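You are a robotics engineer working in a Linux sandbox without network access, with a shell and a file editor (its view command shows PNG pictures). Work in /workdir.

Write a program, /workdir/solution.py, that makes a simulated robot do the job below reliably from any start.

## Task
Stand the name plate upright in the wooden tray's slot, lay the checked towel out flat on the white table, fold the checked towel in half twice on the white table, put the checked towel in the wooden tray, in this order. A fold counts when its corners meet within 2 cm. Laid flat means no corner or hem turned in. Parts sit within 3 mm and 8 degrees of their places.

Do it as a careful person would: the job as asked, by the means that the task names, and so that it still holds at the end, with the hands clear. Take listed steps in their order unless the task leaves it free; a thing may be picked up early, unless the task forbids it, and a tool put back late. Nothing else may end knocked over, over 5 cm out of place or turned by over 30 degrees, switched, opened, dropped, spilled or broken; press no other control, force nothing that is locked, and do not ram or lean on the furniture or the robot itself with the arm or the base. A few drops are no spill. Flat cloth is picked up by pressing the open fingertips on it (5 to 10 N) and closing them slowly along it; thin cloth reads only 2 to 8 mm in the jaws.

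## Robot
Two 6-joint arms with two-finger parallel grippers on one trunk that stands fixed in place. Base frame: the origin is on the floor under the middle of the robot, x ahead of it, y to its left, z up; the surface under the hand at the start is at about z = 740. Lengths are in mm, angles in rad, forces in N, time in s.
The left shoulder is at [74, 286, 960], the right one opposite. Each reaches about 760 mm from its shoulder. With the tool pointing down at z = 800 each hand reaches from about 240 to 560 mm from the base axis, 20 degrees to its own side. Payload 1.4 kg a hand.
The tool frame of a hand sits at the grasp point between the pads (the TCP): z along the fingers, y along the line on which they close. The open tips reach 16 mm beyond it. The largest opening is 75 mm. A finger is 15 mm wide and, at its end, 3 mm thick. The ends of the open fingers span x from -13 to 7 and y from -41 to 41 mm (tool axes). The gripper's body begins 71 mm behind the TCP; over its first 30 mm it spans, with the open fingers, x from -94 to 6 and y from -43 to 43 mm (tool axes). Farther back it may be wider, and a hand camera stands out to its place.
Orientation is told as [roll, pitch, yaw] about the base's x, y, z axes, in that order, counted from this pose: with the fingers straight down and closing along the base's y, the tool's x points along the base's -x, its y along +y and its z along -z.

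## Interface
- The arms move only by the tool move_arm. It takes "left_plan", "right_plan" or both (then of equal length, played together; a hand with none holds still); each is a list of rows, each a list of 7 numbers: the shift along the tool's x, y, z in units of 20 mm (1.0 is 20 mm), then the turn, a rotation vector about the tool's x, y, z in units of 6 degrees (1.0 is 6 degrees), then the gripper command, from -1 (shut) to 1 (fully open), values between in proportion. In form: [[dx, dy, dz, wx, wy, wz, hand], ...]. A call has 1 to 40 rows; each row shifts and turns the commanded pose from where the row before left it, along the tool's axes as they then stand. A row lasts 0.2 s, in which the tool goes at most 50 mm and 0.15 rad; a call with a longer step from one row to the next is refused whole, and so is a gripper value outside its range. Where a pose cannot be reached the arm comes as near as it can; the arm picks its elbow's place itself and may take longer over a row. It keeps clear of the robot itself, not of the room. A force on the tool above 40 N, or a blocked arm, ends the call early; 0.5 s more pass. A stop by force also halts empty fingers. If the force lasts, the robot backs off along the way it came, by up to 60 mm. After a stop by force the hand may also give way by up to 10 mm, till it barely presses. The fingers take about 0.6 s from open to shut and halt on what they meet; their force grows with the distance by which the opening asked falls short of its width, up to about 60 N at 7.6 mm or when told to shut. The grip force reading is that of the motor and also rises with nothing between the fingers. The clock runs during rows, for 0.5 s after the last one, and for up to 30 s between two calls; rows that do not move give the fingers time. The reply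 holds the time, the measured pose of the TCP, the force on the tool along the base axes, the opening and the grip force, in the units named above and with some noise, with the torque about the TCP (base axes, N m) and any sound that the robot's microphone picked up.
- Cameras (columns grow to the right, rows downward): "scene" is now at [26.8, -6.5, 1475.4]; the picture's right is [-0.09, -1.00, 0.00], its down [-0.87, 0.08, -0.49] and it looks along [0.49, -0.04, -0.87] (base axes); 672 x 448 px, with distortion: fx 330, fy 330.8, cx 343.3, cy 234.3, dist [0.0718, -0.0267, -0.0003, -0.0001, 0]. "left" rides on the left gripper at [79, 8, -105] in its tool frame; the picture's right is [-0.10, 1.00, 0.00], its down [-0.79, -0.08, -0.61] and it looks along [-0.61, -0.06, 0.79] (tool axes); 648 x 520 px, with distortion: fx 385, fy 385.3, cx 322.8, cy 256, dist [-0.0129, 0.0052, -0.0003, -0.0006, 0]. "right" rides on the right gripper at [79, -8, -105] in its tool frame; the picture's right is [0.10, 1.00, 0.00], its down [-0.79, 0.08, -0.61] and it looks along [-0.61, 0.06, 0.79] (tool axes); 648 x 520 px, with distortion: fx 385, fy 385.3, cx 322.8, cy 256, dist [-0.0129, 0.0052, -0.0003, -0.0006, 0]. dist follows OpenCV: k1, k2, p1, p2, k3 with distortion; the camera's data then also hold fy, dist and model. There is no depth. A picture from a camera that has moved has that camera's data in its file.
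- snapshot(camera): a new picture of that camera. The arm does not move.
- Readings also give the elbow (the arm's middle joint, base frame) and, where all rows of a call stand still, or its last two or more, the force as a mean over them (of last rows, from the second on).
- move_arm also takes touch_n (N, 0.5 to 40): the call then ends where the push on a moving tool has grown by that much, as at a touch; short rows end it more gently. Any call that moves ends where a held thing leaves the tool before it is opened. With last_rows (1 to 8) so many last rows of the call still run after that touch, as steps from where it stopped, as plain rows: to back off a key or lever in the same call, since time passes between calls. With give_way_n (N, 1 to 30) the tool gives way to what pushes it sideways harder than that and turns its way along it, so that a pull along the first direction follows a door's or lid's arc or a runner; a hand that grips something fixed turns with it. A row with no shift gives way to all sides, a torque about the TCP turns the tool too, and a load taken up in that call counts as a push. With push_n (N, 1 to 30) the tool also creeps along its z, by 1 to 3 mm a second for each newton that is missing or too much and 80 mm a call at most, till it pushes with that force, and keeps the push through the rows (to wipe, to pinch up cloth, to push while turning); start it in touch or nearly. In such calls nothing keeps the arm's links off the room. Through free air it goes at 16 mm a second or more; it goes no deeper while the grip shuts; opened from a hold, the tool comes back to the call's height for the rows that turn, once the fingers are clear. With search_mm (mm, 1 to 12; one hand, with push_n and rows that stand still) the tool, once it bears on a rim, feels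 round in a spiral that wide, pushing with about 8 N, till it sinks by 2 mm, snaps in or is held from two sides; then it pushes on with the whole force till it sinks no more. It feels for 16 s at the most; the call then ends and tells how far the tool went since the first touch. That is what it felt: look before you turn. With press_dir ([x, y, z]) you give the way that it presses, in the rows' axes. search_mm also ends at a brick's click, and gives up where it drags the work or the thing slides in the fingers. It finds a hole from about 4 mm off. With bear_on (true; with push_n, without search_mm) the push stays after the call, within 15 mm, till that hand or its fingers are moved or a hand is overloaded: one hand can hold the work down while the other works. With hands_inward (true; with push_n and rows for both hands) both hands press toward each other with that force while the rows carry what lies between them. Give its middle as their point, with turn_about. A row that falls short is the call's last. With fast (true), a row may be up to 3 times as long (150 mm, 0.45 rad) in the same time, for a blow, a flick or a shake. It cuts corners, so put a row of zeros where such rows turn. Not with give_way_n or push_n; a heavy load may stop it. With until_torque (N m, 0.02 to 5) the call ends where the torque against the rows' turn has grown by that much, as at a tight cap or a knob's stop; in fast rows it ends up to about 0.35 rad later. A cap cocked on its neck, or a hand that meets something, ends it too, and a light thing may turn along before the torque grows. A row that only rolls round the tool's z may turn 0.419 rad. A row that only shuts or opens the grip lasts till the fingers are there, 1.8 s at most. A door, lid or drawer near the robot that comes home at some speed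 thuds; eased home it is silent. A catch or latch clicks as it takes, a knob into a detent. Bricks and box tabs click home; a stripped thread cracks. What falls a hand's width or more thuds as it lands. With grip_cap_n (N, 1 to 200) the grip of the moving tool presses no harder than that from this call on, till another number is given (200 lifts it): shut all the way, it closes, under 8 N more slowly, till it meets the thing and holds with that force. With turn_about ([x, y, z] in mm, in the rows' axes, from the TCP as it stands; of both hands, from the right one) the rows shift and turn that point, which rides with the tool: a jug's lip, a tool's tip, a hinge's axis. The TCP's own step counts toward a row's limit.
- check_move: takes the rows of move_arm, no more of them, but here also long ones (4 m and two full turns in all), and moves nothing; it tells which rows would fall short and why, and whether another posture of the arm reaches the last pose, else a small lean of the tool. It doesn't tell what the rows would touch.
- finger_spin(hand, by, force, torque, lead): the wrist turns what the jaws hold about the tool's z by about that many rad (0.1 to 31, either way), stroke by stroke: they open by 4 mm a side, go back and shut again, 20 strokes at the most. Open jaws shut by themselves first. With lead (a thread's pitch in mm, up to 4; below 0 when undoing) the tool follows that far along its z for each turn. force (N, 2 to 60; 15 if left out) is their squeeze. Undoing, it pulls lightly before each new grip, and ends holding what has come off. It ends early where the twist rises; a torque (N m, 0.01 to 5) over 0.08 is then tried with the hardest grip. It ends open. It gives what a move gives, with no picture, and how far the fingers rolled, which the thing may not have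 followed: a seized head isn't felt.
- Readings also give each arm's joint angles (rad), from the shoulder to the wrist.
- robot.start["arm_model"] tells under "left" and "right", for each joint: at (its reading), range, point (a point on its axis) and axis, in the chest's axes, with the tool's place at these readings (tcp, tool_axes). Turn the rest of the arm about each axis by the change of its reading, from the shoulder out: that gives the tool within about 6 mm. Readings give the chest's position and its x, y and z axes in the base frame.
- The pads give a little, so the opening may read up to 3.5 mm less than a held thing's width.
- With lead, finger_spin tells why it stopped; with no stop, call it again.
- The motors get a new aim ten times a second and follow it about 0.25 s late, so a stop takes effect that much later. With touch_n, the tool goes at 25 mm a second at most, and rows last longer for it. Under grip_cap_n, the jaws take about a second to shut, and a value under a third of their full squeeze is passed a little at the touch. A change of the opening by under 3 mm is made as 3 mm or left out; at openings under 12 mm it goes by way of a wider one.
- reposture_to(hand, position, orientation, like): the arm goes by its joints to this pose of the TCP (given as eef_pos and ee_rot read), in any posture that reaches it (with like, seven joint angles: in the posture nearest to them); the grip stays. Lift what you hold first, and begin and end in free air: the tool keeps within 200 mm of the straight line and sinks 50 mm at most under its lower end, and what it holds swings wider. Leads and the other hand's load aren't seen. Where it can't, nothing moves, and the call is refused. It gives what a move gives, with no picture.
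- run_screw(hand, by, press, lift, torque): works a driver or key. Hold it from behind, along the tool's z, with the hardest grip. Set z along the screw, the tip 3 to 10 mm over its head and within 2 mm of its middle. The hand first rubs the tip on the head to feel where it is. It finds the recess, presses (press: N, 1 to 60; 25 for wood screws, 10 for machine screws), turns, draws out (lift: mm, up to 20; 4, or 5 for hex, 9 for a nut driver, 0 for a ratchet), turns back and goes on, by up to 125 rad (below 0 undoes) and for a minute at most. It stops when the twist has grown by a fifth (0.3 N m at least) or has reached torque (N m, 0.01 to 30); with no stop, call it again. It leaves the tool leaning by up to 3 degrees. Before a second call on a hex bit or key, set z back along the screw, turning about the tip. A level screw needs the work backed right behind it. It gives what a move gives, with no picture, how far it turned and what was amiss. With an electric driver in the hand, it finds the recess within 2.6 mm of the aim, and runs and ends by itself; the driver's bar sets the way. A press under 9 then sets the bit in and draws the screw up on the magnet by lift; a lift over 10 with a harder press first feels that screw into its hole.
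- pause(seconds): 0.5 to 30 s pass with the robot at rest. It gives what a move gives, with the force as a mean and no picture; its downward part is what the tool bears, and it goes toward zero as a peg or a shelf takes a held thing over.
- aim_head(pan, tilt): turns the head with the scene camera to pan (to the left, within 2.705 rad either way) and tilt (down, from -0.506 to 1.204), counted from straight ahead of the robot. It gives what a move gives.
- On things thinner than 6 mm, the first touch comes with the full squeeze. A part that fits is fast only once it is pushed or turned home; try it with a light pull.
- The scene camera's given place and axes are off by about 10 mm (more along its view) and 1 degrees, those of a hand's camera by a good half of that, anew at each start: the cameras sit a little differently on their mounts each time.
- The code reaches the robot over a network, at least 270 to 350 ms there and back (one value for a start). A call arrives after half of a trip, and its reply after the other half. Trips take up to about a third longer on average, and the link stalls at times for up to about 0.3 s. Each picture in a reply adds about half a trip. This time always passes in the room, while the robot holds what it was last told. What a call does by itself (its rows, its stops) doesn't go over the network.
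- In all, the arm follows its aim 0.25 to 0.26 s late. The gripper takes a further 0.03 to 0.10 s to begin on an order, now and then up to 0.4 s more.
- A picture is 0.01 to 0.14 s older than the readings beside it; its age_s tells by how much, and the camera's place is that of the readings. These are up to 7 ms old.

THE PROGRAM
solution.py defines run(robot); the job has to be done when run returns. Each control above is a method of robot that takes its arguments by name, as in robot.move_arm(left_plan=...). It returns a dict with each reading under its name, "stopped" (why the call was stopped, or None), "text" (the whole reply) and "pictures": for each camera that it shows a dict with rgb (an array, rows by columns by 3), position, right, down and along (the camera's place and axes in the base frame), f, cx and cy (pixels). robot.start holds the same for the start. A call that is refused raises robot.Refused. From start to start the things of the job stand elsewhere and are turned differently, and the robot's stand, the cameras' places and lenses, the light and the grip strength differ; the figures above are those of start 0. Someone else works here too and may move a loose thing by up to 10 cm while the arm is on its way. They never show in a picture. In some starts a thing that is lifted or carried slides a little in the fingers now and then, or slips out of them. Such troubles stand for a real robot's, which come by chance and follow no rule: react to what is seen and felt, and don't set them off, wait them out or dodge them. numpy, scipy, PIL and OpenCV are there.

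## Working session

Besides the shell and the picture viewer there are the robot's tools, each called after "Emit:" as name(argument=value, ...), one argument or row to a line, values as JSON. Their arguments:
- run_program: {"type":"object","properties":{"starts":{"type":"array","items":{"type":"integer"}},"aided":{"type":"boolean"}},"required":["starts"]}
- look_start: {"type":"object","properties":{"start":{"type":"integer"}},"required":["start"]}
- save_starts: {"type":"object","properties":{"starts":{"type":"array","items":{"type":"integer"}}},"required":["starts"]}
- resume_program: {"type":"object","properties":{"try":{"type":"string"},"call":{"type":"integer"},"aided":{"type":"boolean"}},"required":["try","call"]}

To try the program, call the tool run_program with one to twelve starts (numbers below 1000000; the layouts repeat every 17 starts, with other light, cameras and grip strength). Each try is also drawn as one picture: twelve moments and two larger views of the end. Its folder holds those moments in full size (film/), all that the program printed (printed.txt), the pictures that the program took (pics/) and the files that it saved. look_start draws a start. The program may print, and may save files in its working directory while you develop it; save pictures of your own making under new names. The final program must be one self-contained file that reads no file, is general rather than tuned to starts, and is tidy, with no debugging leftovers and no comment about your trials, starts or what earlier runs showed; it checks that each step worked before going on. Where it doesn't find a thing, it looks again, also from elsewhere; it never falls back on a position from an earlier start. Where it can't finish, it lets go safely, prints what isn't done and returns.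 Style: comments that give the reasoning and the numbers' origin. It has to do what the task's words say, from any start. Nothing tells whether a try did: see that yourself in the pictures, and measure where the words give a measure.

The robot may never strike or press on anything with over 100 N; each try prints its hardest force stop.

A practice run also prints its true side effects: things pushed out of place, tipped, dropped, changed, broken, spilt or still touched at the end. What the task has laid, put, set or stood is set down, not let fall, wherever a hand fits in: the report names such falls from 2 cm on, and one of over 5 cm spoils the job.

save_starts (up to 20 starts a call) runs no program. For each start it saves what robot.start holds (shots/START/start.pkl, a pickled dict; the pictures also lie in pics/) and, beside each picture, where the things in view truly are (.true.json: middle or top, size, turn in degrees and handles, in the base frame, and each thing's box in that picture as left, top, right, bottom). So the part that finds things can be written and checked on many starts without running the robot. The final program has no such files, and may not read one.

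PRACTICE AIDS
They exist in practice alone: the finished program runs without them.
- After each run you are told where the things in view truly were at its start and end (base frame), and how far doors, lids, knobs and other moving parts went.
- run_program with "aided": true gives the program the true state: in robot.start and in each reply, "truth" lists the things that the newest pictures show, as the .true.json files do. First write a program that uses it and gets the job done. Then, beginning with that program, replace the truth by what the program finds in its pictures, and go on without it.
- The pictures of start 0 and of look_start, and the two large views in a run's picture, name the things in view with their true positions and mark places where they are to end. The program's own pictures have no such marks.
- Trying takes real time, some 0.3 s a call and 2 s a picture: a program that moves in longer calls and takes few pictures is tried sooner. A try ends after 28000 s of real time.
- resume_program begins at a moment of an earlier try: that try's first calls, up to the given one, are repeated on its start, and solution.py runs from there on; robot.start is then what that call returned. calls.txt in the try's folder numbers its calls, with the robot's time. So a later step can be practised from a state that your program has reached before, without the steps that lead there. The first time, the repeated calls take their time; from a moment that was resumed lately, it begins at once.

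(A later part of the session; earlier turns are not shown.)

```bash
cd /workdir && cat src/l_flat.py src/n_main.py src/dev.py exp_all.py
```

```text
# ---------------------------------------------------------------- step 2: laying the towel flat

HEM_SPAN = WIDE_SPAN + 30        # with room to open the jaws


def corner_spot(frame, toward):
    """The grip at a corner, for the one of its two hems that runs more nearly toward that heading."""
    axis = int(np.sin(toward - frame[2] - np.pi / 4) > 0)
    return Spot(out_of(frame, np.roll(HEM_GRIP, axis)), frame[2] + np.pi / 2 * (1 - axis), frame[2] + np.pi / 4)


def clean_corners(sheets):
    return [corner.frame for sheet in sheets for corner in sheet.corners if corner.flaw < CLEAN]


def hem_spots(sheet, k, insets):
    """The two grips on the hem that starts at corner k, and how far apart they are on the cloth.
    A flap that is turned in may reach 30 mm farther than it shows."""
    first, last = HEM_GRIP[0] + insets + 30 * (insets > 0)
    span = TOWEL[k % 2] - first - last
    frames = sheet.frames(out_of(CORNERS[k], vec((first, HEM_GRIP[1]), (first + span, HEM_GRIP[1])))) + (0, 0, CORNERS[k][2])
    return [Spot(frame[:2], frame[2] + np.pi / 2, frame[2] + turn) for frame, turn in zip(frames, (np.pi / 4, 3 * np.pi / 4))], span


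class Flattening(ClothHands):
    """Looks, does what helps most, and looks again."""

    def run(self):
        self.before, self.stalls, fetched = np.inf, 0, False       # before: the faults before the last pass
        self.cornered = set()                                      # the hands whose last grip was on a true corner
        for _ in range(30):
            top = self.station.find_towel()
            sheets = top.sheets()
            dev_state(self.body, sheets)
            try:
                if sheets and self.stalls < 2 and (result := self.improve(sheets, fetched)):
                    if result == "flat":
                        return sheets[0]
                else:
                    self.before, self.stalls = np.inf, 0
                    self.open_up(top, sheets, fetched)
                fetched = False
            except OutOfReach as lost:
                blame(lost)
                self.put_down()
                self.stalls += fetched
                fetched = True
                self.fetch(self.look())
            except Lost as lost:
                blame(lost)
                self.put_down()
                self.stalls += 1
        raise Trouble("the towel does not lie flat")

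    def improve(self, sheets, fetched):
        """One step with a towel that shows some of a hem: returns "flat", "tried", or None if there is too little."""
        sheet, near = sheets[0], self.room()[0]
        faults, before, self.before = sheet.faults().sum(), self.before, np.inf
        flawed = {k for k in range(4) if sheet.corners[k].flaw > CLEAN}
        if faults <= 6:
            for k in sorted(flawed | {sheet.white_corner(), (sheet.white_corner() + 2) % 4}):
                state = self.brush(sheet, k)
                if state != "open":
                    self.turn_over(sheet, k - k % 2) if state == "tucked" else self.hem_pass(sheet, k - k % 2, vec(0, 0))
                    return "tried"
            if faults <= 1 + len(flawed) and sheet.slack() < 12 and abs(np.sin(sheet.corners[0].frame[2])) > 0.7:
                if min(corner.frame[0] for corner in sheet.corners) < near:
                    raise OutOfReach
                return "flat"
        options = []
        for part in sheets[:2]:
            for k in (0, 2):
                insets = part.insets(k)
                spots, span = hem_spots(part, k, insets)
                run = spots[1].point - spots[0].point
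                if min(span, norm(run)) >= HEM_SPAN and abs(run[0]) < 1.4 * abs(run[1]):
                    reached = self.within_reach(by_hand(spots))
                    if reached or not fetched:
                        options.append((span + 50 * reached - 0.1 * spots[0].point[0], part, k, insets))
        if not options:
            return None
        _, part, k, insets = max(options, key=lambda option: option[0])
        print("  hem", k, insets)
        stalled = faults > 0.75 * before
        if stalled and part is sheet and not insets.any():
            self.turn_over(sheet, 2 - k)
        else:
            self.stalls = self.stalls + 1 if stalled else self.stalls * (before == np.inf)
            self.hem_pass(part, k, insets)
            self.before = faults
        return "tried"

    def fetch(self, top):
        """Drags the towel within better reach, or back from over the table's edge. Fingertips that only press leave no crease."""
        if not top.cloth.any():
            return
        points, (near, _, y) = top.inner(1), self.room()
        middle, front = points.mean(0), points[:, 0].min()
        shift = vec(near + 35 - front if front < near + 8 else max(415 - middle[0], max(near - 30, 245) - front), y - middle[1])
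        shift[1] *= min(1, 40 / abs(shift[1] + 1e-9)) if top.share() < 0.45 and abs(shift[1]) < 330 else 1
        print("  fetch", shift)
        point = points[np.linalg.norm(points - middle - 50 * unit(shift), axis=1).argmin()]
        hand = self.nearer_hand(point + shift / 2)
        try:
            poses = [self.pinch_pose(hand, Spot(place, self.azimuth(hand, point) + np.pi / 2, self.azimuth(hand, point)), 60)
                     for place in (point, point + shift)]
        except OutOfReach:
            return
        self.hover({hand: poses[0]}, 60, opening(60))
        self.body.move({hand: [self.pressed(hand, *pose, 6) for pose in poses] + [(poses[1][0] + 60 * UP, poses[1][1])]}, step=12)

    def inspect(self, hand, top, point, inward):
        """Looks closely at an end of the towel. Returns the frame of an open corner there, the close view, and the
        shift from the scene view to it; frame and shift are None where they don't show."""
        close = self.peer({hand: Spot(point, self.azimuth(hand, point) + np.pi / 2, inward)}, 70)[hand]
        frames = [frame for frame in clean_corners(close.sheets()) if norm(out_of(frame, (28, 28)) - point) < 60]
        shift, likeness = top.offset(close, point, vec(0, 0), 70, 18)
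        return min(frames, key=lambda frame: norm(frame[:2] - point), default=None), close, shift if likeness > 0.6 else None

    def take_end(self, hand, top, ends):
        """Pinches the first of these ends that proves to be an open corner, or else the first within reach."""
        plain = None
        for end in ends:
            point = top.within(end, 40)
            inward = heading(point - end)
            try:
                frame, close, shift = self.inspect(hand, top, point, inward)
            except OutOfReach:
                continue
            if frame is not None:       # the hem whose grip turns the wrist least
                ahead = self.azimuth(hand, point) - SIDE[hand] * 0.3
                print("  corner")
                self.cornered.add(hand)
                return self.pinch({hand: corner_spot(frame, ahead if np.cos(ahead - frame[2] - np.pi / 4) > 0 else ahead + np.pi)})
            if plain is None and shift is not None:
                plain = Spot(point + shift, inward + wrap(close.grain(point + shift) - inward, np.pi / 2), inward)
        if plain is None:
            raise OutOfReach
        if not self.within_reach({hand: plain}):
            plain = plain._replace(closing=plain.closing + np.pi / 2)
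        self.cornered.discard(hand)
        self.pinch({hand: plain})

    def open_up(self, top, sheets, fetched):
        """From a heap to a roughly spread towel. It hangs from one corner and is laid down toward that
        hand's side; the other hand takes the end that trails, which is a corner or near one."""
        hand, other = OTHER[self.station.near], self.station.near
        middle, side = top.inner(1).mean(0), SIDE[hand]
        if middle[0] > 475 and not fetched:
            raise OutOfReach
        corners = sorted((frame[:2] for frame in clean_corners(sheets)), key=lambda tip: -side * tip[1])
        self.take_end(hand, top, (corners + top.ends(lambda points: np.linalg.norm(points - middle, axis=1), 3))[:4])
        x = max(self.room()[0] + 130, 400)
        way = glide(vec(x, -side * 40), vec(x, side * 460), TABLE_Z + 515, LOW_Z)[:5]
        self.carry({hand: [(at_height(self.body.tip(hand), 900), self.inward(hand))] +
                    [(tip, -side * np.pi / 2) for tip in [way[0] + 15 * UP] + way[1:]]})
        for last in (False, True):
            top = self.look()
            dev_state(self.body, top.sheets())
            try:
                if not top.cloth.any():
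                    raise Lost
                self.take_end(other, top, top.ends(lambda points: -side * points[:, 1], 1))
                break
            except Lost:
                if last:
                    raise
                self.hover({other: self.body.pose(other)}, 50, 1.0)
        self.spread()
        for _ in range(3):
            if not self.swap():
                break
            self.spread()
        self.let_go(list(self.holds))

    def spread(self):
        """Stretches what the two hands hold and lays it down so that the free side, which comes out best, is the near one."""
        near, _, y = self.room(norm(TOWEL) / 2 + 15)
        span, end = self.stretch(vec(430, y, 1060), 500, both(-90)), max(near + 330, 565)
        self.carry_pair(glide(vec(end - 335, y), vec(end, y), 1050, TABLE_Z + 35), span, both(-90))

    def swap(self):
        """The spread towel shows further corners. One hand takes such a corner instead of what it holds, if that
        brings the two nearer to holding the ends of a long hem. Returns whether one did."""
        top, options = self.look(), []
        sheets = top.sheets()
        dev_state(self.body, sheets)
        for frame in clean_corners(sheets):
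            for hand in HANDS:
                kept = self.body.tip(OTHER[hand])
                off, run = sorted(into(frame, kept))
                on_hem = -70 < off < 110
                # Seen from a corner, the next one is 290 mm off along a short hem and 400 along a long one.
                long = run > (340 if OTHER[hand] in self.cornered else 260)
                spot = corner_spot(frame, heading(kept[:2] - frame[:2]))
                if ((long if on_hem else hand not in self.cornered and run > 220) and SIDE[hand] * (frame[1] - kept[1]) > 60
                        and self.within_reach({hand: spot})):
                    options.append(((hand not in self.cornered, on_hem * run), hand, frame))
        if not options:
            return False
        _, hand, seen = max(options, key=lambda option: option[0])
        print("  swap", hand, _, self.cornered)
        self.let_go([hand])
        frame, _, shift = self.inspect(hand, top, out_of(seen, (28, 28)), seen[2] + np.pi / 4)
        if frame is None and shift is None:
            return False
        frame = seen + np.r_[shift, 0] if frame is None else frame
        self.pinch({hand: corner_spot(frame, heading(self.body.tip(OTHER[hand])[:2] - frame[:2]))})
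        self.cornered.add(hand)
        return True

    def hem_pass(self, sheet, k, insets):
        """Lifts the towel by a long hem, so that whatever is turned in can fall open, and lays it down with the
        same face up: going away from the robot (way = 1) if that is the far hem."""
        spots, span = hem_spots(sheet, k, insets)
        hands = by_hand(spots)
        self.take(hands, sheet.top)
        near, far, y = self.room()
        way = 1 if hands["left"] is spots[1] else -1
        inward, y = both(-90 - 45 * way), y + way * (insets[0] - insets[1]) / 2
        high = TABLE_Z + 17 + min(np.hypot(TOWEL[1] - HEM_GRIP[1], insets.max()), 380)
        span = self.stretch(vec(450, y, high + 15), span + 12, inward)
        end = max(near + 275, 525) if way > 0 else max(near + 80, 325)
        start = end - 330 if way > 0 else min(far - 60, 700)
        self.carry_pair(glide(vec(start, y), vec(end, y), high, STRIP_Z), span, inward)
        self.set_down(vec(way, 0, 0))

    def set_down(self, out):
        """Lets go of a hem. The strip beyond the fingers hangs along them, so they swing
        outward first: it then lands pointing outward instead of being tucked under."""
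        body, goals = self.body, {}
        for hand in self.holds:
            p, R = body.aim(hand)
            tips = p + TIP * R[:, 2], at_height(p + TIP * R[:, 2] + 13 * out, LOW_Z)
            for tilt in np.radians((35, 25, 15)):
                axes = rot(tilt * np.cross(out, UP)) @ tool_down(yaw_of(R))
                poses = [(tip - TIP * axes[:, 2], axes) for tip in tips]
                if hand not in goals and all(body.arm[hand].fits(*pose) for pose in poses):
                    goals[hand] = poses
        if goals:
            body.move(goals, step=20, by_joints=True)
        self.release(dict.fromkeys(HANDS, 32 * out))

    def brush(self, sheet, k):
        """Looks closely at corner k. A small flap is too light to fall open, so the shut fingers stroke it
        outward and press it down. Returns "open", "brushed" or, if that didn't help, "tucked" (under)."""
        frame, body = sheet.corners[k].frame, self.body
        inward = frame[2] + np.pi / 4
        spot = Spot(out_of(frame, (16, 16)), inward, inward)
        hand = self.nearer_hand(spot.point - sheet.place(TOWEL / 2))
        shifts, views = self.match({hand: spot}, sheet.top)
        before = sheet.tip_ink(k, views[hand], shifts[hand])
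        if before > 0.45:
            return "open"
        p, R = self.pinch_pose(hand, shifted(spot, shifts[hand] - 10 * along(inward)[:2]), 60)
        inside = p + 65 * along(inward)
        body.move({hand: (inside + 45 * UP, R)}, grip=-1.0, rest=1)
        body.move({hand: [(inside + 5 * UP, R), (p + 5 * UP, R), (p - 10 * UP, R), (p + 30 * UP, R)]}, step=9)
        close = self.peer({hand: shifted(spot, shifts[hand])}, 30)[hand]
        after = sheet.tip_ink(k, close, sheet.top.offset(close, spot.point, shifts[hand], 70, 14)[0])
        return "tucked" if after < min(before + 0.15, 0.35) else "brushed"

    def turn_over(self, sheet, hem):
        """What is tucked under stays so however the towel is laid down. A fold off the middle brings the
        underside of that hem into the open, 100 mm wide; a pass from there leaves the towel turned over."""
        near = self.room()[0]
        way = 1 if sheet.place(vec(TOWEL[0] / 2, hem * TOWEL[1] / 2))[0] > sheet.place(TOWEL / 2)[0] else -1
        print("  turn over", hem, way)
        self.take(line_spots(sheet, TOWEL[1] / 2 + 50 * (1 - hem), HEM_GRIP[0]), sheet.top)
        self.lay_doubled(TOWEL[1] / 2 + 50, TOWEL[0] - 16, way, max(near + 225, 510) if way > 0 else max(near + 50, 310))
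        top = self.look()
        reds = top.reds()
        sheets = top.sheets(reds[way * reds[:, 0] < (way * reds[:, 0]).min() + 70]) if len(reds) else []
        dev_state(self.body, sheets)
        if not sheets:
            raise Lost
        sheet = sheets[0]
        hem = min((0, 2), key=lambda k: np.abs(sheet.on_cloth[:, 1] - k * TOWEL[1] / 2).mean())
        insets = sheet.insets(hem)
        for k in range(2):
            if insets[k] <= 3 * CHECK and (sheet.corners[hem + k].flaw > CLEAN or hem + k == sheet.white_corner()):
                self.brush(sheet, hem + k)
                insets[k] = 0
        if hem_spots(sheet, hem, insets)[1] >= HEM_SPAN:
            self.hem_pass(sheet, hem, insets)


# ---------------------------------------------------------------- the job

STEPS = ("stand the name plate in the tray's slot", "lay the towel out flat", "fold it once", "fold it again", "put it in the tray")


def run(robot):
    station, folding = Station(robot), None
    try:
        station.survey()
        PlateWork(station).run()
        folding = Folding(station)
        station.feel_table()
        folding.run()
        print("Done: the name plate stands in the slot, and the towel lies in the tray, folded twice.")
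    except Exception as trouble:        # whatever it was, the hands must not be left holding or pressing
        done = 0 if folding is None else 1 + folding.folds + (folding.folds > 0)
        print(f"Not done: {', '.join(STEPS[done:])} ({trouble!r}).")
        try:
            if folding is not None:
                folding.put_down()
            station.park()
        except (Lost, robot.Refused):
            station.body.jaws(HANDS, 1.0)


# ---- development aids
import time as _time, pickle as _pickle
np.set_printoptions(precision=1, suppress=True, linewidth=220)
rad = np.radians
import builtins as _b
say = _b.print
if __name__ == '<run_path>':
    def print(*a, **k):
        with open('log.txt', 'a') as f: _b.print(*a, **k, file=f)


class Spy:
    def __init__(self, robot, verbose=True):
        self._r = robot; self.start = robot.start; self.Refused = robot.Refused; self.n = 0; self.truth = robot.start.get('truth'); self.v = verbose
        self.log = []
        self.last = robot.start

    def __getattr__(self, name):
        f = getattr(self._r, name)
        def call(**k):
            t0 = _time.time()
            r = f(**k); self.n += 1
            if r.get('truth'): self.truth = r['truth']
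            if 'left_eef_pos' in r: self.last = r
            if name != 'snapshot' and r.get('stopped') and 'touch_n' not in k and not self.v: print('#%d STOPPED %s' % (self.n, r['stopped'][:100]), [np.round(r[h + '_wrist_force']) for h in HANDS])
            if V.get('trace') and name == 'move_arm' and self.thing('checked towel'):
                print('#%d' % self.n, ' '.join('%d,%d,%d' % (c[0], c[1], c[2] - 741) for c in self.thing('checked towel')['own_corners']), '|', ' '.join('%d,%d,%d w%.1f' % (*r[h + '_eef_pos'], r[h + '_grip_width']) for h in HANDS))
            if name == 'snapshot':
                rec = dict(pic=r['pictures'][k['camera']], truth=r.get('truth'), cam=k['camera'], state={a: b for a, b in self.last.items() if a not in ('pictures', 'text', 'truth', 'arm_model')})
                rec['pic'] = dict(rec['pic']); rec['png'] = cv2.imencode('.png', rec['pic'].pop('rgb')[:, :, ::-1])[1].tobytes()
                _pickle.dump(rec, open('s%03d_%s.pkl' % (self.n, k['camera']), 'wb'))
                if self.v: print('#%d snap %s' % (self.n, k['camera']))
            elif name == 'move_arm' and self.v:
                s = ''
                for h in HANDS:
                    if h + '_plan' in k:
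                        s += ' %s n%d p%s r%s F%s w%.1f g%.0f' % (h[0], len(k[h + '_plan']), np.array(r[h + '_eef_pos']), np.degrees(r[h + '_ee_rot']), np.array(r[h + '_wrist_force']), r[h + '_grip_width'], r[h + '_grip_force'])
                extra = [l for l in r['text'].split('\n') if not l.startswith(('stopped', 'time', 'left_', 'right_', 'left joints', 'right joints', 'chest', 'head'))]
                print('#%d t%.1f%s %s %s real %.1f' % (self.n, r['time'], s, (r['stopped'] or '')[:90], extra or '', _time.time() - t0))
            return r
        return call

    def thing(self, name):
        for t in self.truth or []:
            if t['name'] == name: return t


def dev_pinch(body, h, pose):
    t = body.robot.thing('checked towel'); p = pose[0] + TIP * pose[1][:, 2]
    d = np.linalg.norm(np.array(t['own_corners'])[:, :2] - p[:2], axis=1) if t else np.zeros(1)
    print('#%d %s %d,%d y%d w%.1f c%d d%.0f' % (body.robot.n, h[0], p[0], p[1], np.degrees(wrap(heading(pose[1][:, 1]) - np.pi / 2)), body.width(h), d.argmin(), d.min()))


def dev_state(body, sheets):
    t = body.robot.thing('checked towel'); s = sheets[0] if sheets else None
    print('#%d t%.0f open %s' % (body.robot.n, body.now['time'], t and '%s(%s)' % (t['lies_open'], ','.join('%d' % (c[2] - 741) for c in t['own_corners']))), [len(x.members) for x in sheets[:3]],
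          s and '%s faults %d slack %.0f' % (' '.join('%.2f' % c.flaw for c in s.corners), s.faults().sum(), s.slack()))
    if body.now['time'] > LIMIT: raise Trouble('time')


def dev_fold(body, frame, seen, sheet):
    t = body.robot.thing('checked towel'); c = np.array(t['own_corners']) if t else np.zeros((4, 3))
    print('#%d t%.0f FOLD' % (body.robot.n, body.now['time']), frame[:2].round(), np.degrees(frame[2]).round(), seen.round(), sheet, 'true',
          ' '.join('%d,%d,%d' % (*into(frame, q), q[2] - 741) for q in c), 'z', t and [int(q[2] - 741) for q in t['corners']], t and int(t['top_z'] - 741), 'gaps', [int(norm(c[a] - c[b])) for a, b in ((0, 1), (2, 3), (0, 3), (1, 2), (0, 2), (1, 3))])


LIMIT = 1e9


def resumed(robot, cal):
    r = Spy(robot, False); s = Station.__new__(Station); b = s.body = Body.__new__(Body); s.robot = b.robot = r
    b.now = r.pause(seconds=0.5); A = np.array
    b.arm = {h: Arm(ARM_MODEL[h], A(b.now["chest position"], float)) for h in HANDS}
    for h in HANDS: b.arm[h].error = A(cal['error'][h])
    b.grip = {h: 1.0 if b.width(h) > 60 else opening(b.width(h)) if b.width(h) > 8 else -1.0 for h in HANDS}
    b.told = {h: b.reading(h) for h in HANDS}
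    b.mount = {c: A(m) for c, m in cal['mount'].items()}; b.seat = {h: (A(p), A(R)) for h, (p, R) in cal['seat'].items()}
    s.tray, s.table, s.near = A(cal['tray']), tuple(A(cal['table'])), 'right'
    save_cal(s)
    return r, s


def save_cal(s):
    _pickle.dump((s.tray, s.body.mount, {h: s.body.arm[h].error for h in HANDS}, s.table), open('cal.pkl', 'wb'))


def blame(e):
    import traceback
    print(type(e).__name__, ' '.join('%s:%d' % (x.name, x.lineno) for x in traceback.extract_tb(e.__traceback__)[1:]), e)


ARM_MODEL = {'left': {'at': [0.77405, 0.30491, 0.0, 1.56032, 1.27357, 1.57446, 0.77004], 'range': [[-2.58309, 3.01942], [-1.53589, 2.05949], [0.0, 0.0], [0.03491, 3.05433], [-1.53589, 1.53589], [0.03491, 3.10669], [-2.05949, 2.05949]], 'point': [[60.0, 300.0, -40.9], [74.3, 286.0, 0.0], [74.3, 286.0, 0.0], [131.0, 230.6, 251.8], [311.1, 54.5, 238.1], [339.5, 26.8, 164.2], [311.4, 54.4, 128.8]], 'axis': [[0.0, 0.0, -1.0], [0.6991, 0.715, 0.0], [0.0, 0.0, 0.0], [0.6991, 0.715, 0.0], [0.6991, 0.715, 0.0], [0.715, -0.6991, 0.0028], [-0.0046, -0.0007, 1.0]], 'slides': [False, False, False, False, False, False, False], 'tcp': [268.0, 54.7, -2.4], 'tool_axes': [[-1.0, 0.004, -0.0046], [0.004, 1.0, 0.0007], [0.0046, 0.0007, -1.0]]}, 'right': {'at': [0.46565, 0.14364, 0.0, 1.60727, 1.38876, 1.56661, 0.46408], 'range': [[-2.58309, 3.01942], [-1.53589, 2.05949], [0.0, 0.0], [0.03491, 3.05433], [-1.53589, 1.53589], [0.03491, 3.10669], [-2.05949, 2.05949]], 'point': [[60.0, -300.0, -40.9], [77.9, -291.0, 0.0], [77.9, -291.0, 0.0], [111.6, -274.0, 261.3], [336.6, -161.0, 276.4], [372.0, -143.2, 202.5], [336.7, -160.8, 167.1]], 'axis': [[0.0, 0.0, 1.0], [-0.4491, 0.8935, 0.0], [0.0, 0.0, 0.0], [-0.4491, 0.8935, 0.0], [-0.4491, 0.8935, 0.0], [-0.8935, -0.4491, -0.0021],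 [0.0, 0.0046, -1.0]], 'slides': [False, False, False, False, False, False, False], 'tcp': [292.7, -160.2, 36.1], 'tool_axes': [[-1.0, -0.0016, 0.0], [-0.0016, 1.0, 0.0046], [0.0, 0.0046, -1.0]]}}


V = {}


def dev_look(body, frame):
    body.look('scene'); dev_fold(body, frame, vec(0, 0), None)


def dev_see(body, camera, frame, tag):
    if V.get('see'):
        if isinstance(frame, End): frame = np.r_[frame.corner[:2], heading(frame.length)]
        body.look(camera); dev_fold(body, frame, np.r_[into(frame, body.tip('right')), body.width('left') * 10, body.width('right') * 10], tag)


_run = run
def run(robot):
    r=Spy(robot,False); feel=Station.feel_table
    def feel_and_save(s):
        print('#%d t%.0f PLATE'%(r.n,s.body.now['time'])); feel(s); save_cal(s)
    Station.feel_table=feel_and_save
    _run(r)
    L=open('log.txt').read().split('\n')
    say(r.last['time'], [l[:150] for l in L if 'one:' in l], [l[l.find('gaps'):] for l in L if 'FOLD' in l][-1:])
LIMIT=520
V=dict(restarts=0,see=1,once=2,end=800)
```

```bash
cd /workdir && cat src/a_core.py
```

```text
from collections import namedtuple

import numpy as np
import cv2
from scipy import ndimage, optimize
from scipy.spatial.transform import Rotation

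HANDS = ("left", "right")
SIDE = {"left": 1.0, "right": -1.0}
OTHER = {"left": "right", "right": "left"}
UP = np.array([0.0, 0.0, 1.0])
TABLE_Z = 740.0                       # given height of the work surface
TIP = 16.0                            # the fingertips reach this far beyond the TCP
OPEN_MM = 75.0
DOWN = np.diag([-1.0, 1.0, -1.0])     # tool axes at roll = pitch = yaw = 0
HAND_HULL = np.array([(x, y, z) for y in (-50, 50) for x, z in ((-94, -71), (6, -71), (50, -90), (100, -100))])  # body, camera


class Trouble(Exception):
    """A step cannot be done."""


# ---------------------------------------------------------------- geometry

def vec(*v):
    return np.array(v, float)


def norm(v):
    return float(np.linalg.norm(v))


def unit(v):
    return np.asarray(v, float) / max(norm(v), 1e-9)


def at_height(p, z):
    return vec(p[0], p[1], z)


def heading(v):
    return float(np.arctan2(v[1], v[0]))


def along(angle):
    return vec(np.cos(angle), np.sin(angle), 0.0)


def wrap(angle, period=2 * np.pi):
    return (angle + period / 2) % period - period / 2


def rot(v):
    return Rotation.from_rotvec(v).as_matrix()


def rotvec(R):
    return Rotation.from_matrix(R).as_rotvec()


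def tool_down(yaw, lean=0.0, roll=0.0):
    """Fingers down with the hand camera looking toward yaw; lean swings the fingertips
    that way (about the closing line), roll swings them to the left of it."""
    cy, sy, cl, sl, cr, sr = np.cos(yaw), np.sin(yaw), np.cos(lean), np.sin(lean), np.cos(roll), np.sin(roll)
    return (np.array([[cy, -sy, 0], [sy, cy, 0], [0, 0, 1]]) @ np.array([[cl, 0, -sl], [0, 1, 0], [sl, 0, cl]])
            @ np.array([[1, 0, 0], [0, cr, -sr], [0, sr, cr]]) @ DOWN)


# ---------------------------------------------------------------- arm kinematics

class Arm:
    """Closed-form kinematics; the lengths and limits are taken from the robot's arm_model.
    Joints here: azimuth, shoulder, elbow, wrist pitch, wrist side tilt, roll."""

    def __init__(self, model, chest):
        point, axis = np.array(model["point"]) + chest, np.array(model["axis"])
        at, limits = np.array(model["at"]), np.array(model["range"])
        self.base = at_height(point[0], point[1][2])
        self.offset = norm(point[1] - self.base)
        self.upper, self.fore = norm(point[3] - point[1]), norm(point[4] - point[3])
        self.crank = at[1] + at[3] - np.arccos((point[4] - point[3])[2] / self.fore)
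        wrist = point[6] + axis[6] * ((point[5] - point[6]) @ axis[6])
        self.link = norm(wrist - point[4])
        self.tcp = np.array(model["tool_axes"]) @ (np.array(model["tcp"]) + chest - wrist)
        self.limits = np.array([[-2.5, 2.5], limits[1], limits[3], limits[4],
                                limits[5] - np.pi / 2, limits[6]])
        self.error = np.zeros(6)
        self.floor = lambda points: TABLE_Z          # how high the things under these points are

    def points(self, q):
        """Shoulder, elbow, wrist pitch joint and wrist centre."""
        out = along(q[0])
        pts = [self.base + self.offset * out]
        for length, a in ((self.upper, q[1]), (self.fore, q[1] + q[2] - self.crank),
                          (self.link, q[1] + q[2] + q[3])):
            pts.append(pts[-1] + length * (out * np.sin(a) + UP * np.cos(a)))
        return pts

    def pose(self, q):
        R = self.axes(q[0], q[1] + q[2] + q[3], q[4], q[5])
        return self.points(q)[3] + R @ self.tcp, R

    @staticmethod
    def axes(azimuth, pitch, side, roll):
        return rot(UP * azimuth) @ Rotation.from_euler("YXZ", [pitch, side, roll]).as_matrix()

    def angles(self, p, R):
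        """The inverse of axes."""
        azimuth = heading(p - R @ self.tcp - self.base)
        c, s = np.cos(azimuth), np.sin(azimuth)
        M = np.array([[c, s, 0], [-s, c, 0], [0, 0, 1]]) @ R
        return vec(azimuth, np.arctan2(M[0, 2], M[2, 2]) % (2 * np.pi),
                   -np.arcsin(np.clip(M[1, 2], -1, 1)), np.arctan2(M[1, 0], M[1, 1]))

    def true(self, p, R, sign=1.0):
        """Where the hand is when it reads (p, R): each joint's reading is off by a steady angle."""
        q = self.joints(p, R)
        return (p, R) if q is None else self.pose(q + sign * self.error)

    def read(self, p, R):
        return self.true(p, R, -1.0)

    def joints(self, p, R):
        """The elbow-up solution, or None beyond the arm's length."""
        w = p - R @ self.tcp - self.base
        azimuth, pitch, side, roll = self.angles(p, R)
        r = np.hypot(w[0], w[1]) - self.offset - self.link * np.sin(pitch)
        z = w[2] - self.link * np.cos(pitch)
        bend = (r * r + z * z - self.upper ** 2 - self.fore ** 2) / (2 * self.upper * self.fore)
        if abs(bend) >= 1:
            return None
        bend = np.arccos(bend)
        shoulder = np.arctan2(r, z) - np.arctan2(self.fore * np.sin(bend), self.upper + self.fore * np.cos(bend))
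        elbow = bend + self.crank
        return vec(azimuth, shoulder, elbow, pitch - shoulder - elbow, side, roll)

    def margin(self, p, R):
        """Rad left to the nearest joint limit; a nearly straight elbow counts as one."""
        q = self.joints(p, R)
        if q is None:
            return -1.0
        q = q - self.error
        return float(min((q - self.limits[:, 0]).min(), (self.limits[:, 1] - q).min(),
                         q[2] - self.crank - 0.3))

    def fits(self, p, R, margin=0.1):
        hull = p + HAND_HULL @ R.T
        return (hull[:, 2] - self.floor(hull)).min() > 12 and self.margin(p, R) > margin

    def reach(self, tip, yaw, lean=0.0, on_table=False, slew=90):
        """The pose with the fingertips at tip that is nearest to the wished lean and yaw, slew degrees off at the
        most. On the table both tips must be level, and beyond 38 degrees of lean the camera would touch."""
        leans = np.arange(-22, 39, 4) if on_table else np.arange(-10, 91, 8)
        rolls = [0] if on_table else np.arange(-60, 61, 10)
        grid = np.radians([(t, l, r) for t in np.arange(-slew, slew + 1, 5 if on_table else 10) for l in leans for r in rolls])
        grid = np.vstack([[0, lean, 0], grid])
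        cost = (9 if on_table else 1) * grid[:, 0] ** 2 + (grid[:, 1] - lean) ** 2 + 1.5 * grid[:, 2] ** 2
        for turn, tilt, roll in grid[np.argsort(cost, kind="stable")]:
            R = tool_down(yaw + turn, tilt, roll)
            p = tip - TIP * R[:, 2]
            if self.fits(p, R) and (not on_table or self.margin(p + 60 * UP, R) > 0.05):
                return p, R
        return None

    def hold(self, tip, yaw, swing=0.0):
        """The same for a hand that carries cloth. It swings its fingers away from the robot, as wished or to
        gain reach, if possible about the base's y, which doesn't twist a hem held between both hands."""
        outward = heading(tip - self.base)
        grid = np.array([(tilt, share * outward, turn) for tilt in np.radians(np.arange(-35, 100, 5))
                         for share in (0, 0.35, 0.7, 1) for turn in np.radians(np.arange(-180, 180, 15))])
        cost = 0.3 * (grid[:, 0] - swing) ** 2 + 2 * (grid[:, 1] * np.sin(grid[:, 0])) ** 2 + grid[:, 2] ** 2
        for tilt, way, turn in grid[np.argsort(cost, kind="stable")]:
            R = rot(tilt * along(way - np.pi / 2)) @ tool_down(yaw + turn)
            p = tip - TIP * R[:, 2]
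            if self.fits(p, R, 0.12):
                return p, R
        return None


# ---------------------------------------------------------------- cameras

class View:
    """A picture with the pinhole model of its camera (R: right, down, along as columns)."""

    def __init__(self, picture, camera="scene"):
        self.camera, self.tool, self.opening = camera, None, OPEN_MM
        self.rgb = np.ascontiguousarray(picture["rgb"][:, :, :3]).astype(np.uint8)
        self.K = np.array([[picture["f"], 0, picture["cx"]],
                           [0, picture.get("fy", picture["f"]), picture["cy"]], [0, 0, 1.0]])
        self.dist = np.array(picture.get("dist", np.zeros(5)), float)
        axes = np.array([picture["right"], picture["down"], picture["along"]], float).T
        self.R = Rotation.from_matrix(axes).as_matrix()
        self.p = np.array(picture["position"], float)
        self.given = self.p, self.R

    def hues(self, blur=0.8):
        """log(R/G) and log(G/B): shadows hardly change these."""
        f = cv2.GaussianBlur(self.rgb.astype(np.float32), (0, 0), blur) + 4
        return np.log(f[..., 0] / f[..., 1]), np.log(f[..., 1] / f[..., 2])

    def hidden(self):
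        """The pixels that a hand camera's own fingers and gripper cover, with a margin."""
        mask = np.zeros(self.rgb.shape[:2], np.uint8)
        if self.tool is not None:
            p, R = self.tool
            for side in (-1, 1):
                finger = [(x, side * (self.opening / 2 + y), z) for x, y, z in
                          ((7, 0, 16), (7, 3, 16), (-13, 0, 16), (7, 27, -50), (-50, 0, -60), (7, 0, -75), (7, 20, -75))]
                cv2.fillConvexPoly(mask, cv2.convexHull(self.project(p + finger @ R.T).astype(np.int32)), 1)
            mask[int(self.project(p + R @ vec(6, 0, -64))[1]):] = 1
        return cv2.dilate(mask, np.ones((13, 13), np.uint8)) > 0

    def inside(self, pixels, margin=0):
        rows, columns = self.rgb.shape[:2]
        return ((pixels >= margin) & (pixels <= vec(columns - 1, rows - 1) - margin)).all(-1)

    def project(self, points):
        points = np.asarray(points, float)
        c = (points - self.p) @ self.R
        depth = np.maximum(c[..., 2], 1e-3)
        x, y = c[..., 0] / depth, c[..., 1] / depth
        r2 = np.minimum(x * x + y * y, 2.2)       # the lens polynomial holds only within the picture
        k1, k2, p1, p2, k3 = self.dist[:5]
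        gain = 1 + r2 * (k1 + r2 * (k2 + r2 * k3))
        u = x * gain + 2 * p1 * x * y + p2 * (r2 + 2 * x * x)
        v = y * gain + p1 * (r2 + 2 * y * y) + 2 * p2 * x * y
        return np.stack([self.K[0, 0] * u + self.K[0, 2], self.K[1, 1] * v + self.K[1, 2]], -1)

    def rays(self, pixels):
        pixels = np.asarray(pixels, float)
        flat = cv2.undistortPoints(pixels.reshape(-1, 1, 2), self.K, self.dist).reshape(-1, 2)
        d = np.c_[flat, np.ones(len(flat))] @ self.R.T
        return (d / np.linalg.norm(d, axis=1, keepdims=True)).reshape(pixels.shape[:-1] + (3,))

    def on_level(self, pixels, z):
        d = self.rays(pixels)
        return self.p + d * ((z - self.p[2]) / np.minimum(d[..., 2], -1e-3))[..., None]


# ---------------------------------------------------------------- motion

ROW_MM, ROW_RAD = 20.0, np.radians(6.0)      # the units of a move_arm row


class Body:
    """Moves the arms to poses in the base frame. Rows are relative, so the commanded pose
    (aim) is kept here; it differs from the measured one when a hand presses on something."""

    def __init__(self, robot):
        self.robot, self.now = robot, robot.start
        chest = np.array(self.now["chest position"], float)
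        self.arm = {h: Arm(robot.start["arm_model"][h], chest) for h in HANDS}
        self.grip = {h: 1.0 for h in HANDS}
        self.told = {h: self.reading(h) for h in HANDS}
        self.mount = {camera: np.zeros(6) for camera in ("scene",) + HANDS}    # shift and turn, camera axes
        self.seat = {}                                                         # hand cameras, tool axes
        for hand in HANDS:
            view, (p, R) = View(robot.start["pictures"][hand]), self.reading(hand)
            self.seat[hand] = R.T @ (view.p - p), R.T @ view.R

    def reading(self, hand):
        R = Rotation.from_euler("xyz", self.now[hand + "_ee_rot"]).as_matrix() @ DOWN
        return np.array(self.now[hand + "_eef_pos"], float), R

    def pose(self, hand):
        return self.arm[hand].true(*self.reading(hand))

    def aim(self, hand):
        return self.arm[hand].true(*self.told[hand])

    def tip(self, hand):
        p, R = self.pose(hand)
        return p + TIP * R[:, 2]

    def width(self, hand):
        return float(self.now[hand + "_grip_width"])

    def look(self, camera):
        view = View(self.robot.snapshot(camera=camera)["pictures"][camera], camera)
        if camera in HANDS:
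            view.opening = self.width(camera)
        return self.correct(view)

    def correct(self, view):
        """Puts the view's camera where it truly is; a hand's view also gets the tool's pose."""
        p, R = view.given
        if view.camera in HANDS:
            shift, turn = self.seat[view.camera]
            view.tool = self.arm[view.camera].true(p - R @ turn.T @ shift, R @ turn.T)
            p, R = view.tool[0] + view.tool[1] @ shift, view.tool[1] @ turn
        mount = self.mount[view.camera]
        view.p, view.R = p + R @ mount[:3], R @ rot(mount[3:])
        return view

    def play(self, paths, **options):
        """paths: for each hand a list of (position, axes, grip), one for each row."""
        count = max(len(path) for path in paths.values())
        paths = {h: [(*self.arm[h].read(p, R), grip) for p, R, grip in path] for h, path in paths.items()}
        plans, last = {h: [] for h in paths}, dict(self.told)
        for k in range(count):
            ends = {h: path[min(k, len(path) - 1)] for h, path in paths.items()}
            parts = max(max(norm(p - last[h][0]) / 49, norm(rotvec(last[h][1].T @ R)) / 0.148)
                        for h, (p, R, _) in ends.items())       # a row goes 50 mm and 0.15 rad at the most
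            parts /= 3 if options.get("fast") else 1
            for hand, (*end, grip) in ends.items():
                for p, R in self.route(hand, last[hand], end, int(parts) + 1, False):
                    p0, R0 = last[hand]
                    row = np.r_[R0.T @ (p - p0) / ROW_MM, rotvec(R0.T @ R) / ROW_RAD, np.clip(grip, -1, 1)]
                    plans[hand].append([float(x) for x in row])
                    last[hand] = p, R
        for first in range(0, max(map(len, plans.values())), 40):
            part = {hand + "_plan": rows[first:first + 40] for hand, rows in plans.items()}
            self.now = self.robot.move_arm(**part, **options)
            for hand in plans:
                self.grip[hand] = part[hand + "_plan"][-1][6]
            if self.now["stopped"]:
                break
        stopped = self.now["stopped"]
        for hand, path in paths.items():
            p, R = self.reading(hand)
            astray = norm(p - path[-1][0]) > 50 or norm(rotvec(R.T @ path[-1][1])) > 0.12
            self.told[hand] = (p, R) if self.now["stopped"] or astray else path[-1][:2]
            stopped = stopped or (astray and "fell short")
        return stopped

    def settle(self, hands):
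        """For hands in free air. A row that falls a little short ends its call unnoticed, and all later
        rows are off by as much; friction alone leaves 7 mm and 1.2 degrees. An absolute move sets that right."""
        for hand in hands:
            (p, R), (aim, axes) = self.reading(hand), self.told[hand]
            if norm(p - aim) > 9 or norm(rotvec(R.T @ axes)) > 0.025:
                print("  settle", hand[0], "%.0f %.1f" % (norm(p - aim), np.degrees(norm(rotvec(R.T @ axes)))))
                try:
                    self.now = self.robot.reposture_to(
                        hand=hand, position=aim.tolist(), like=list(self.now[hand + "_joint angles"]),
                        orientation=Rotation.from_matrix(axes @ DOWN).as_euler("xyz").tolist())
                except self.robot.Refused:
                    self.told[hand] = p, R

    def route(self, hand, start, goal, count, by_joints):
        """count poses from start to goal, on a straight line or evenly in the joints."""
        arm = self.arm[hand]
        steps = np.arange(1, count + 1) / count
        if by_joints:
            q0, q1 = arm.joints(*start), arm.joints(*goal)
            if q0 is not None and q1 is not None:
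                return [arm.pose(q0 + s * (q1 - q0)) for s in steps]
        turn = rotvec(start[1].T @ goal[1])
        return [(start[0] + s * (goal[0] - start[0]), start[1] @ rot(s * turn)) for s in steps]

    def move(self, goals, step=40.0, by_joints=False, grip=None, rest=0, **options):
        """goals: for each hand a pose or a list of poses, passed together, at step mm a row."""
        goals = {h: g if isinstance(g, list) else [g] for h, g in goals.items()}
        last = {h: self.aim(h) for h in goals}
        paths = {h: [] for h in goals}
        for k in range(max(len(g) for g in goals.values())):
            ends = {h: g[min(k, len(g) - 1)] for h, g in goals.items()}
            count = 1
            while True:
                legs = {h: self.route(h, last[h], ends[h], count, by_joints) for h in goals}
                over = max(max(norm(b[0] - a[0]) / step, norm(rotvec(a[1].T @ b[1])) / 0.14)
                           for h, leg in legs.items() for a, b in zip([last[h]] + leg, leg))
                if over <= 1.0:
                    break
                count = max(count + 1, int(count * over))
            for h, leg in legs.items():
                paths[h] += [(p, R, self.grip[h] if grip is None else grip) for p, R in leg]
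            last = ends
        return self.play({h: path + path[-1:] * rest for h, path in paths.items()}, **options)

    def approach(self, hand, goal, back, distances):
        """Nears goal by way of these distances along back. Friction leaves the hand a few mm off its aim,
        by a lag that changes little while no joint turns back; each step makes up for most of the lag read."""
        self.move({hand: (goal[0] + distances[0] * back, goal[1])}, step=6, rest=1)
        for before, distance in zip(distances, distances[1:]):
            (p, R), (aim, axes) = self.pose(hand), self.aim(hand)
            lag = goal[0] + before * back - p
            self.move({hand: (aim + 0.75 * lag + (distance - before) * back, goal[1] @ R.T @ axes)}, step=6, rest=1)

    def jaws(self, hands, grip, rows=4, rest=2, **options):
        """Brings the fingers to grip over that many rows while the arms stand still."""
        paths = {}
        for hand in hands:
            values = list(np.linspace(self.grip[hand], grip, rows + 1)[1:]) + [grip] * rest
            paths[hand] = [(*self.aim(hand), g) for g in values]
        return self.play(paths, **options)


def opening(mm):
    """The gripper command for that opening."""
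    return 2.0 * mm / OPEN_MM - 1.0
```

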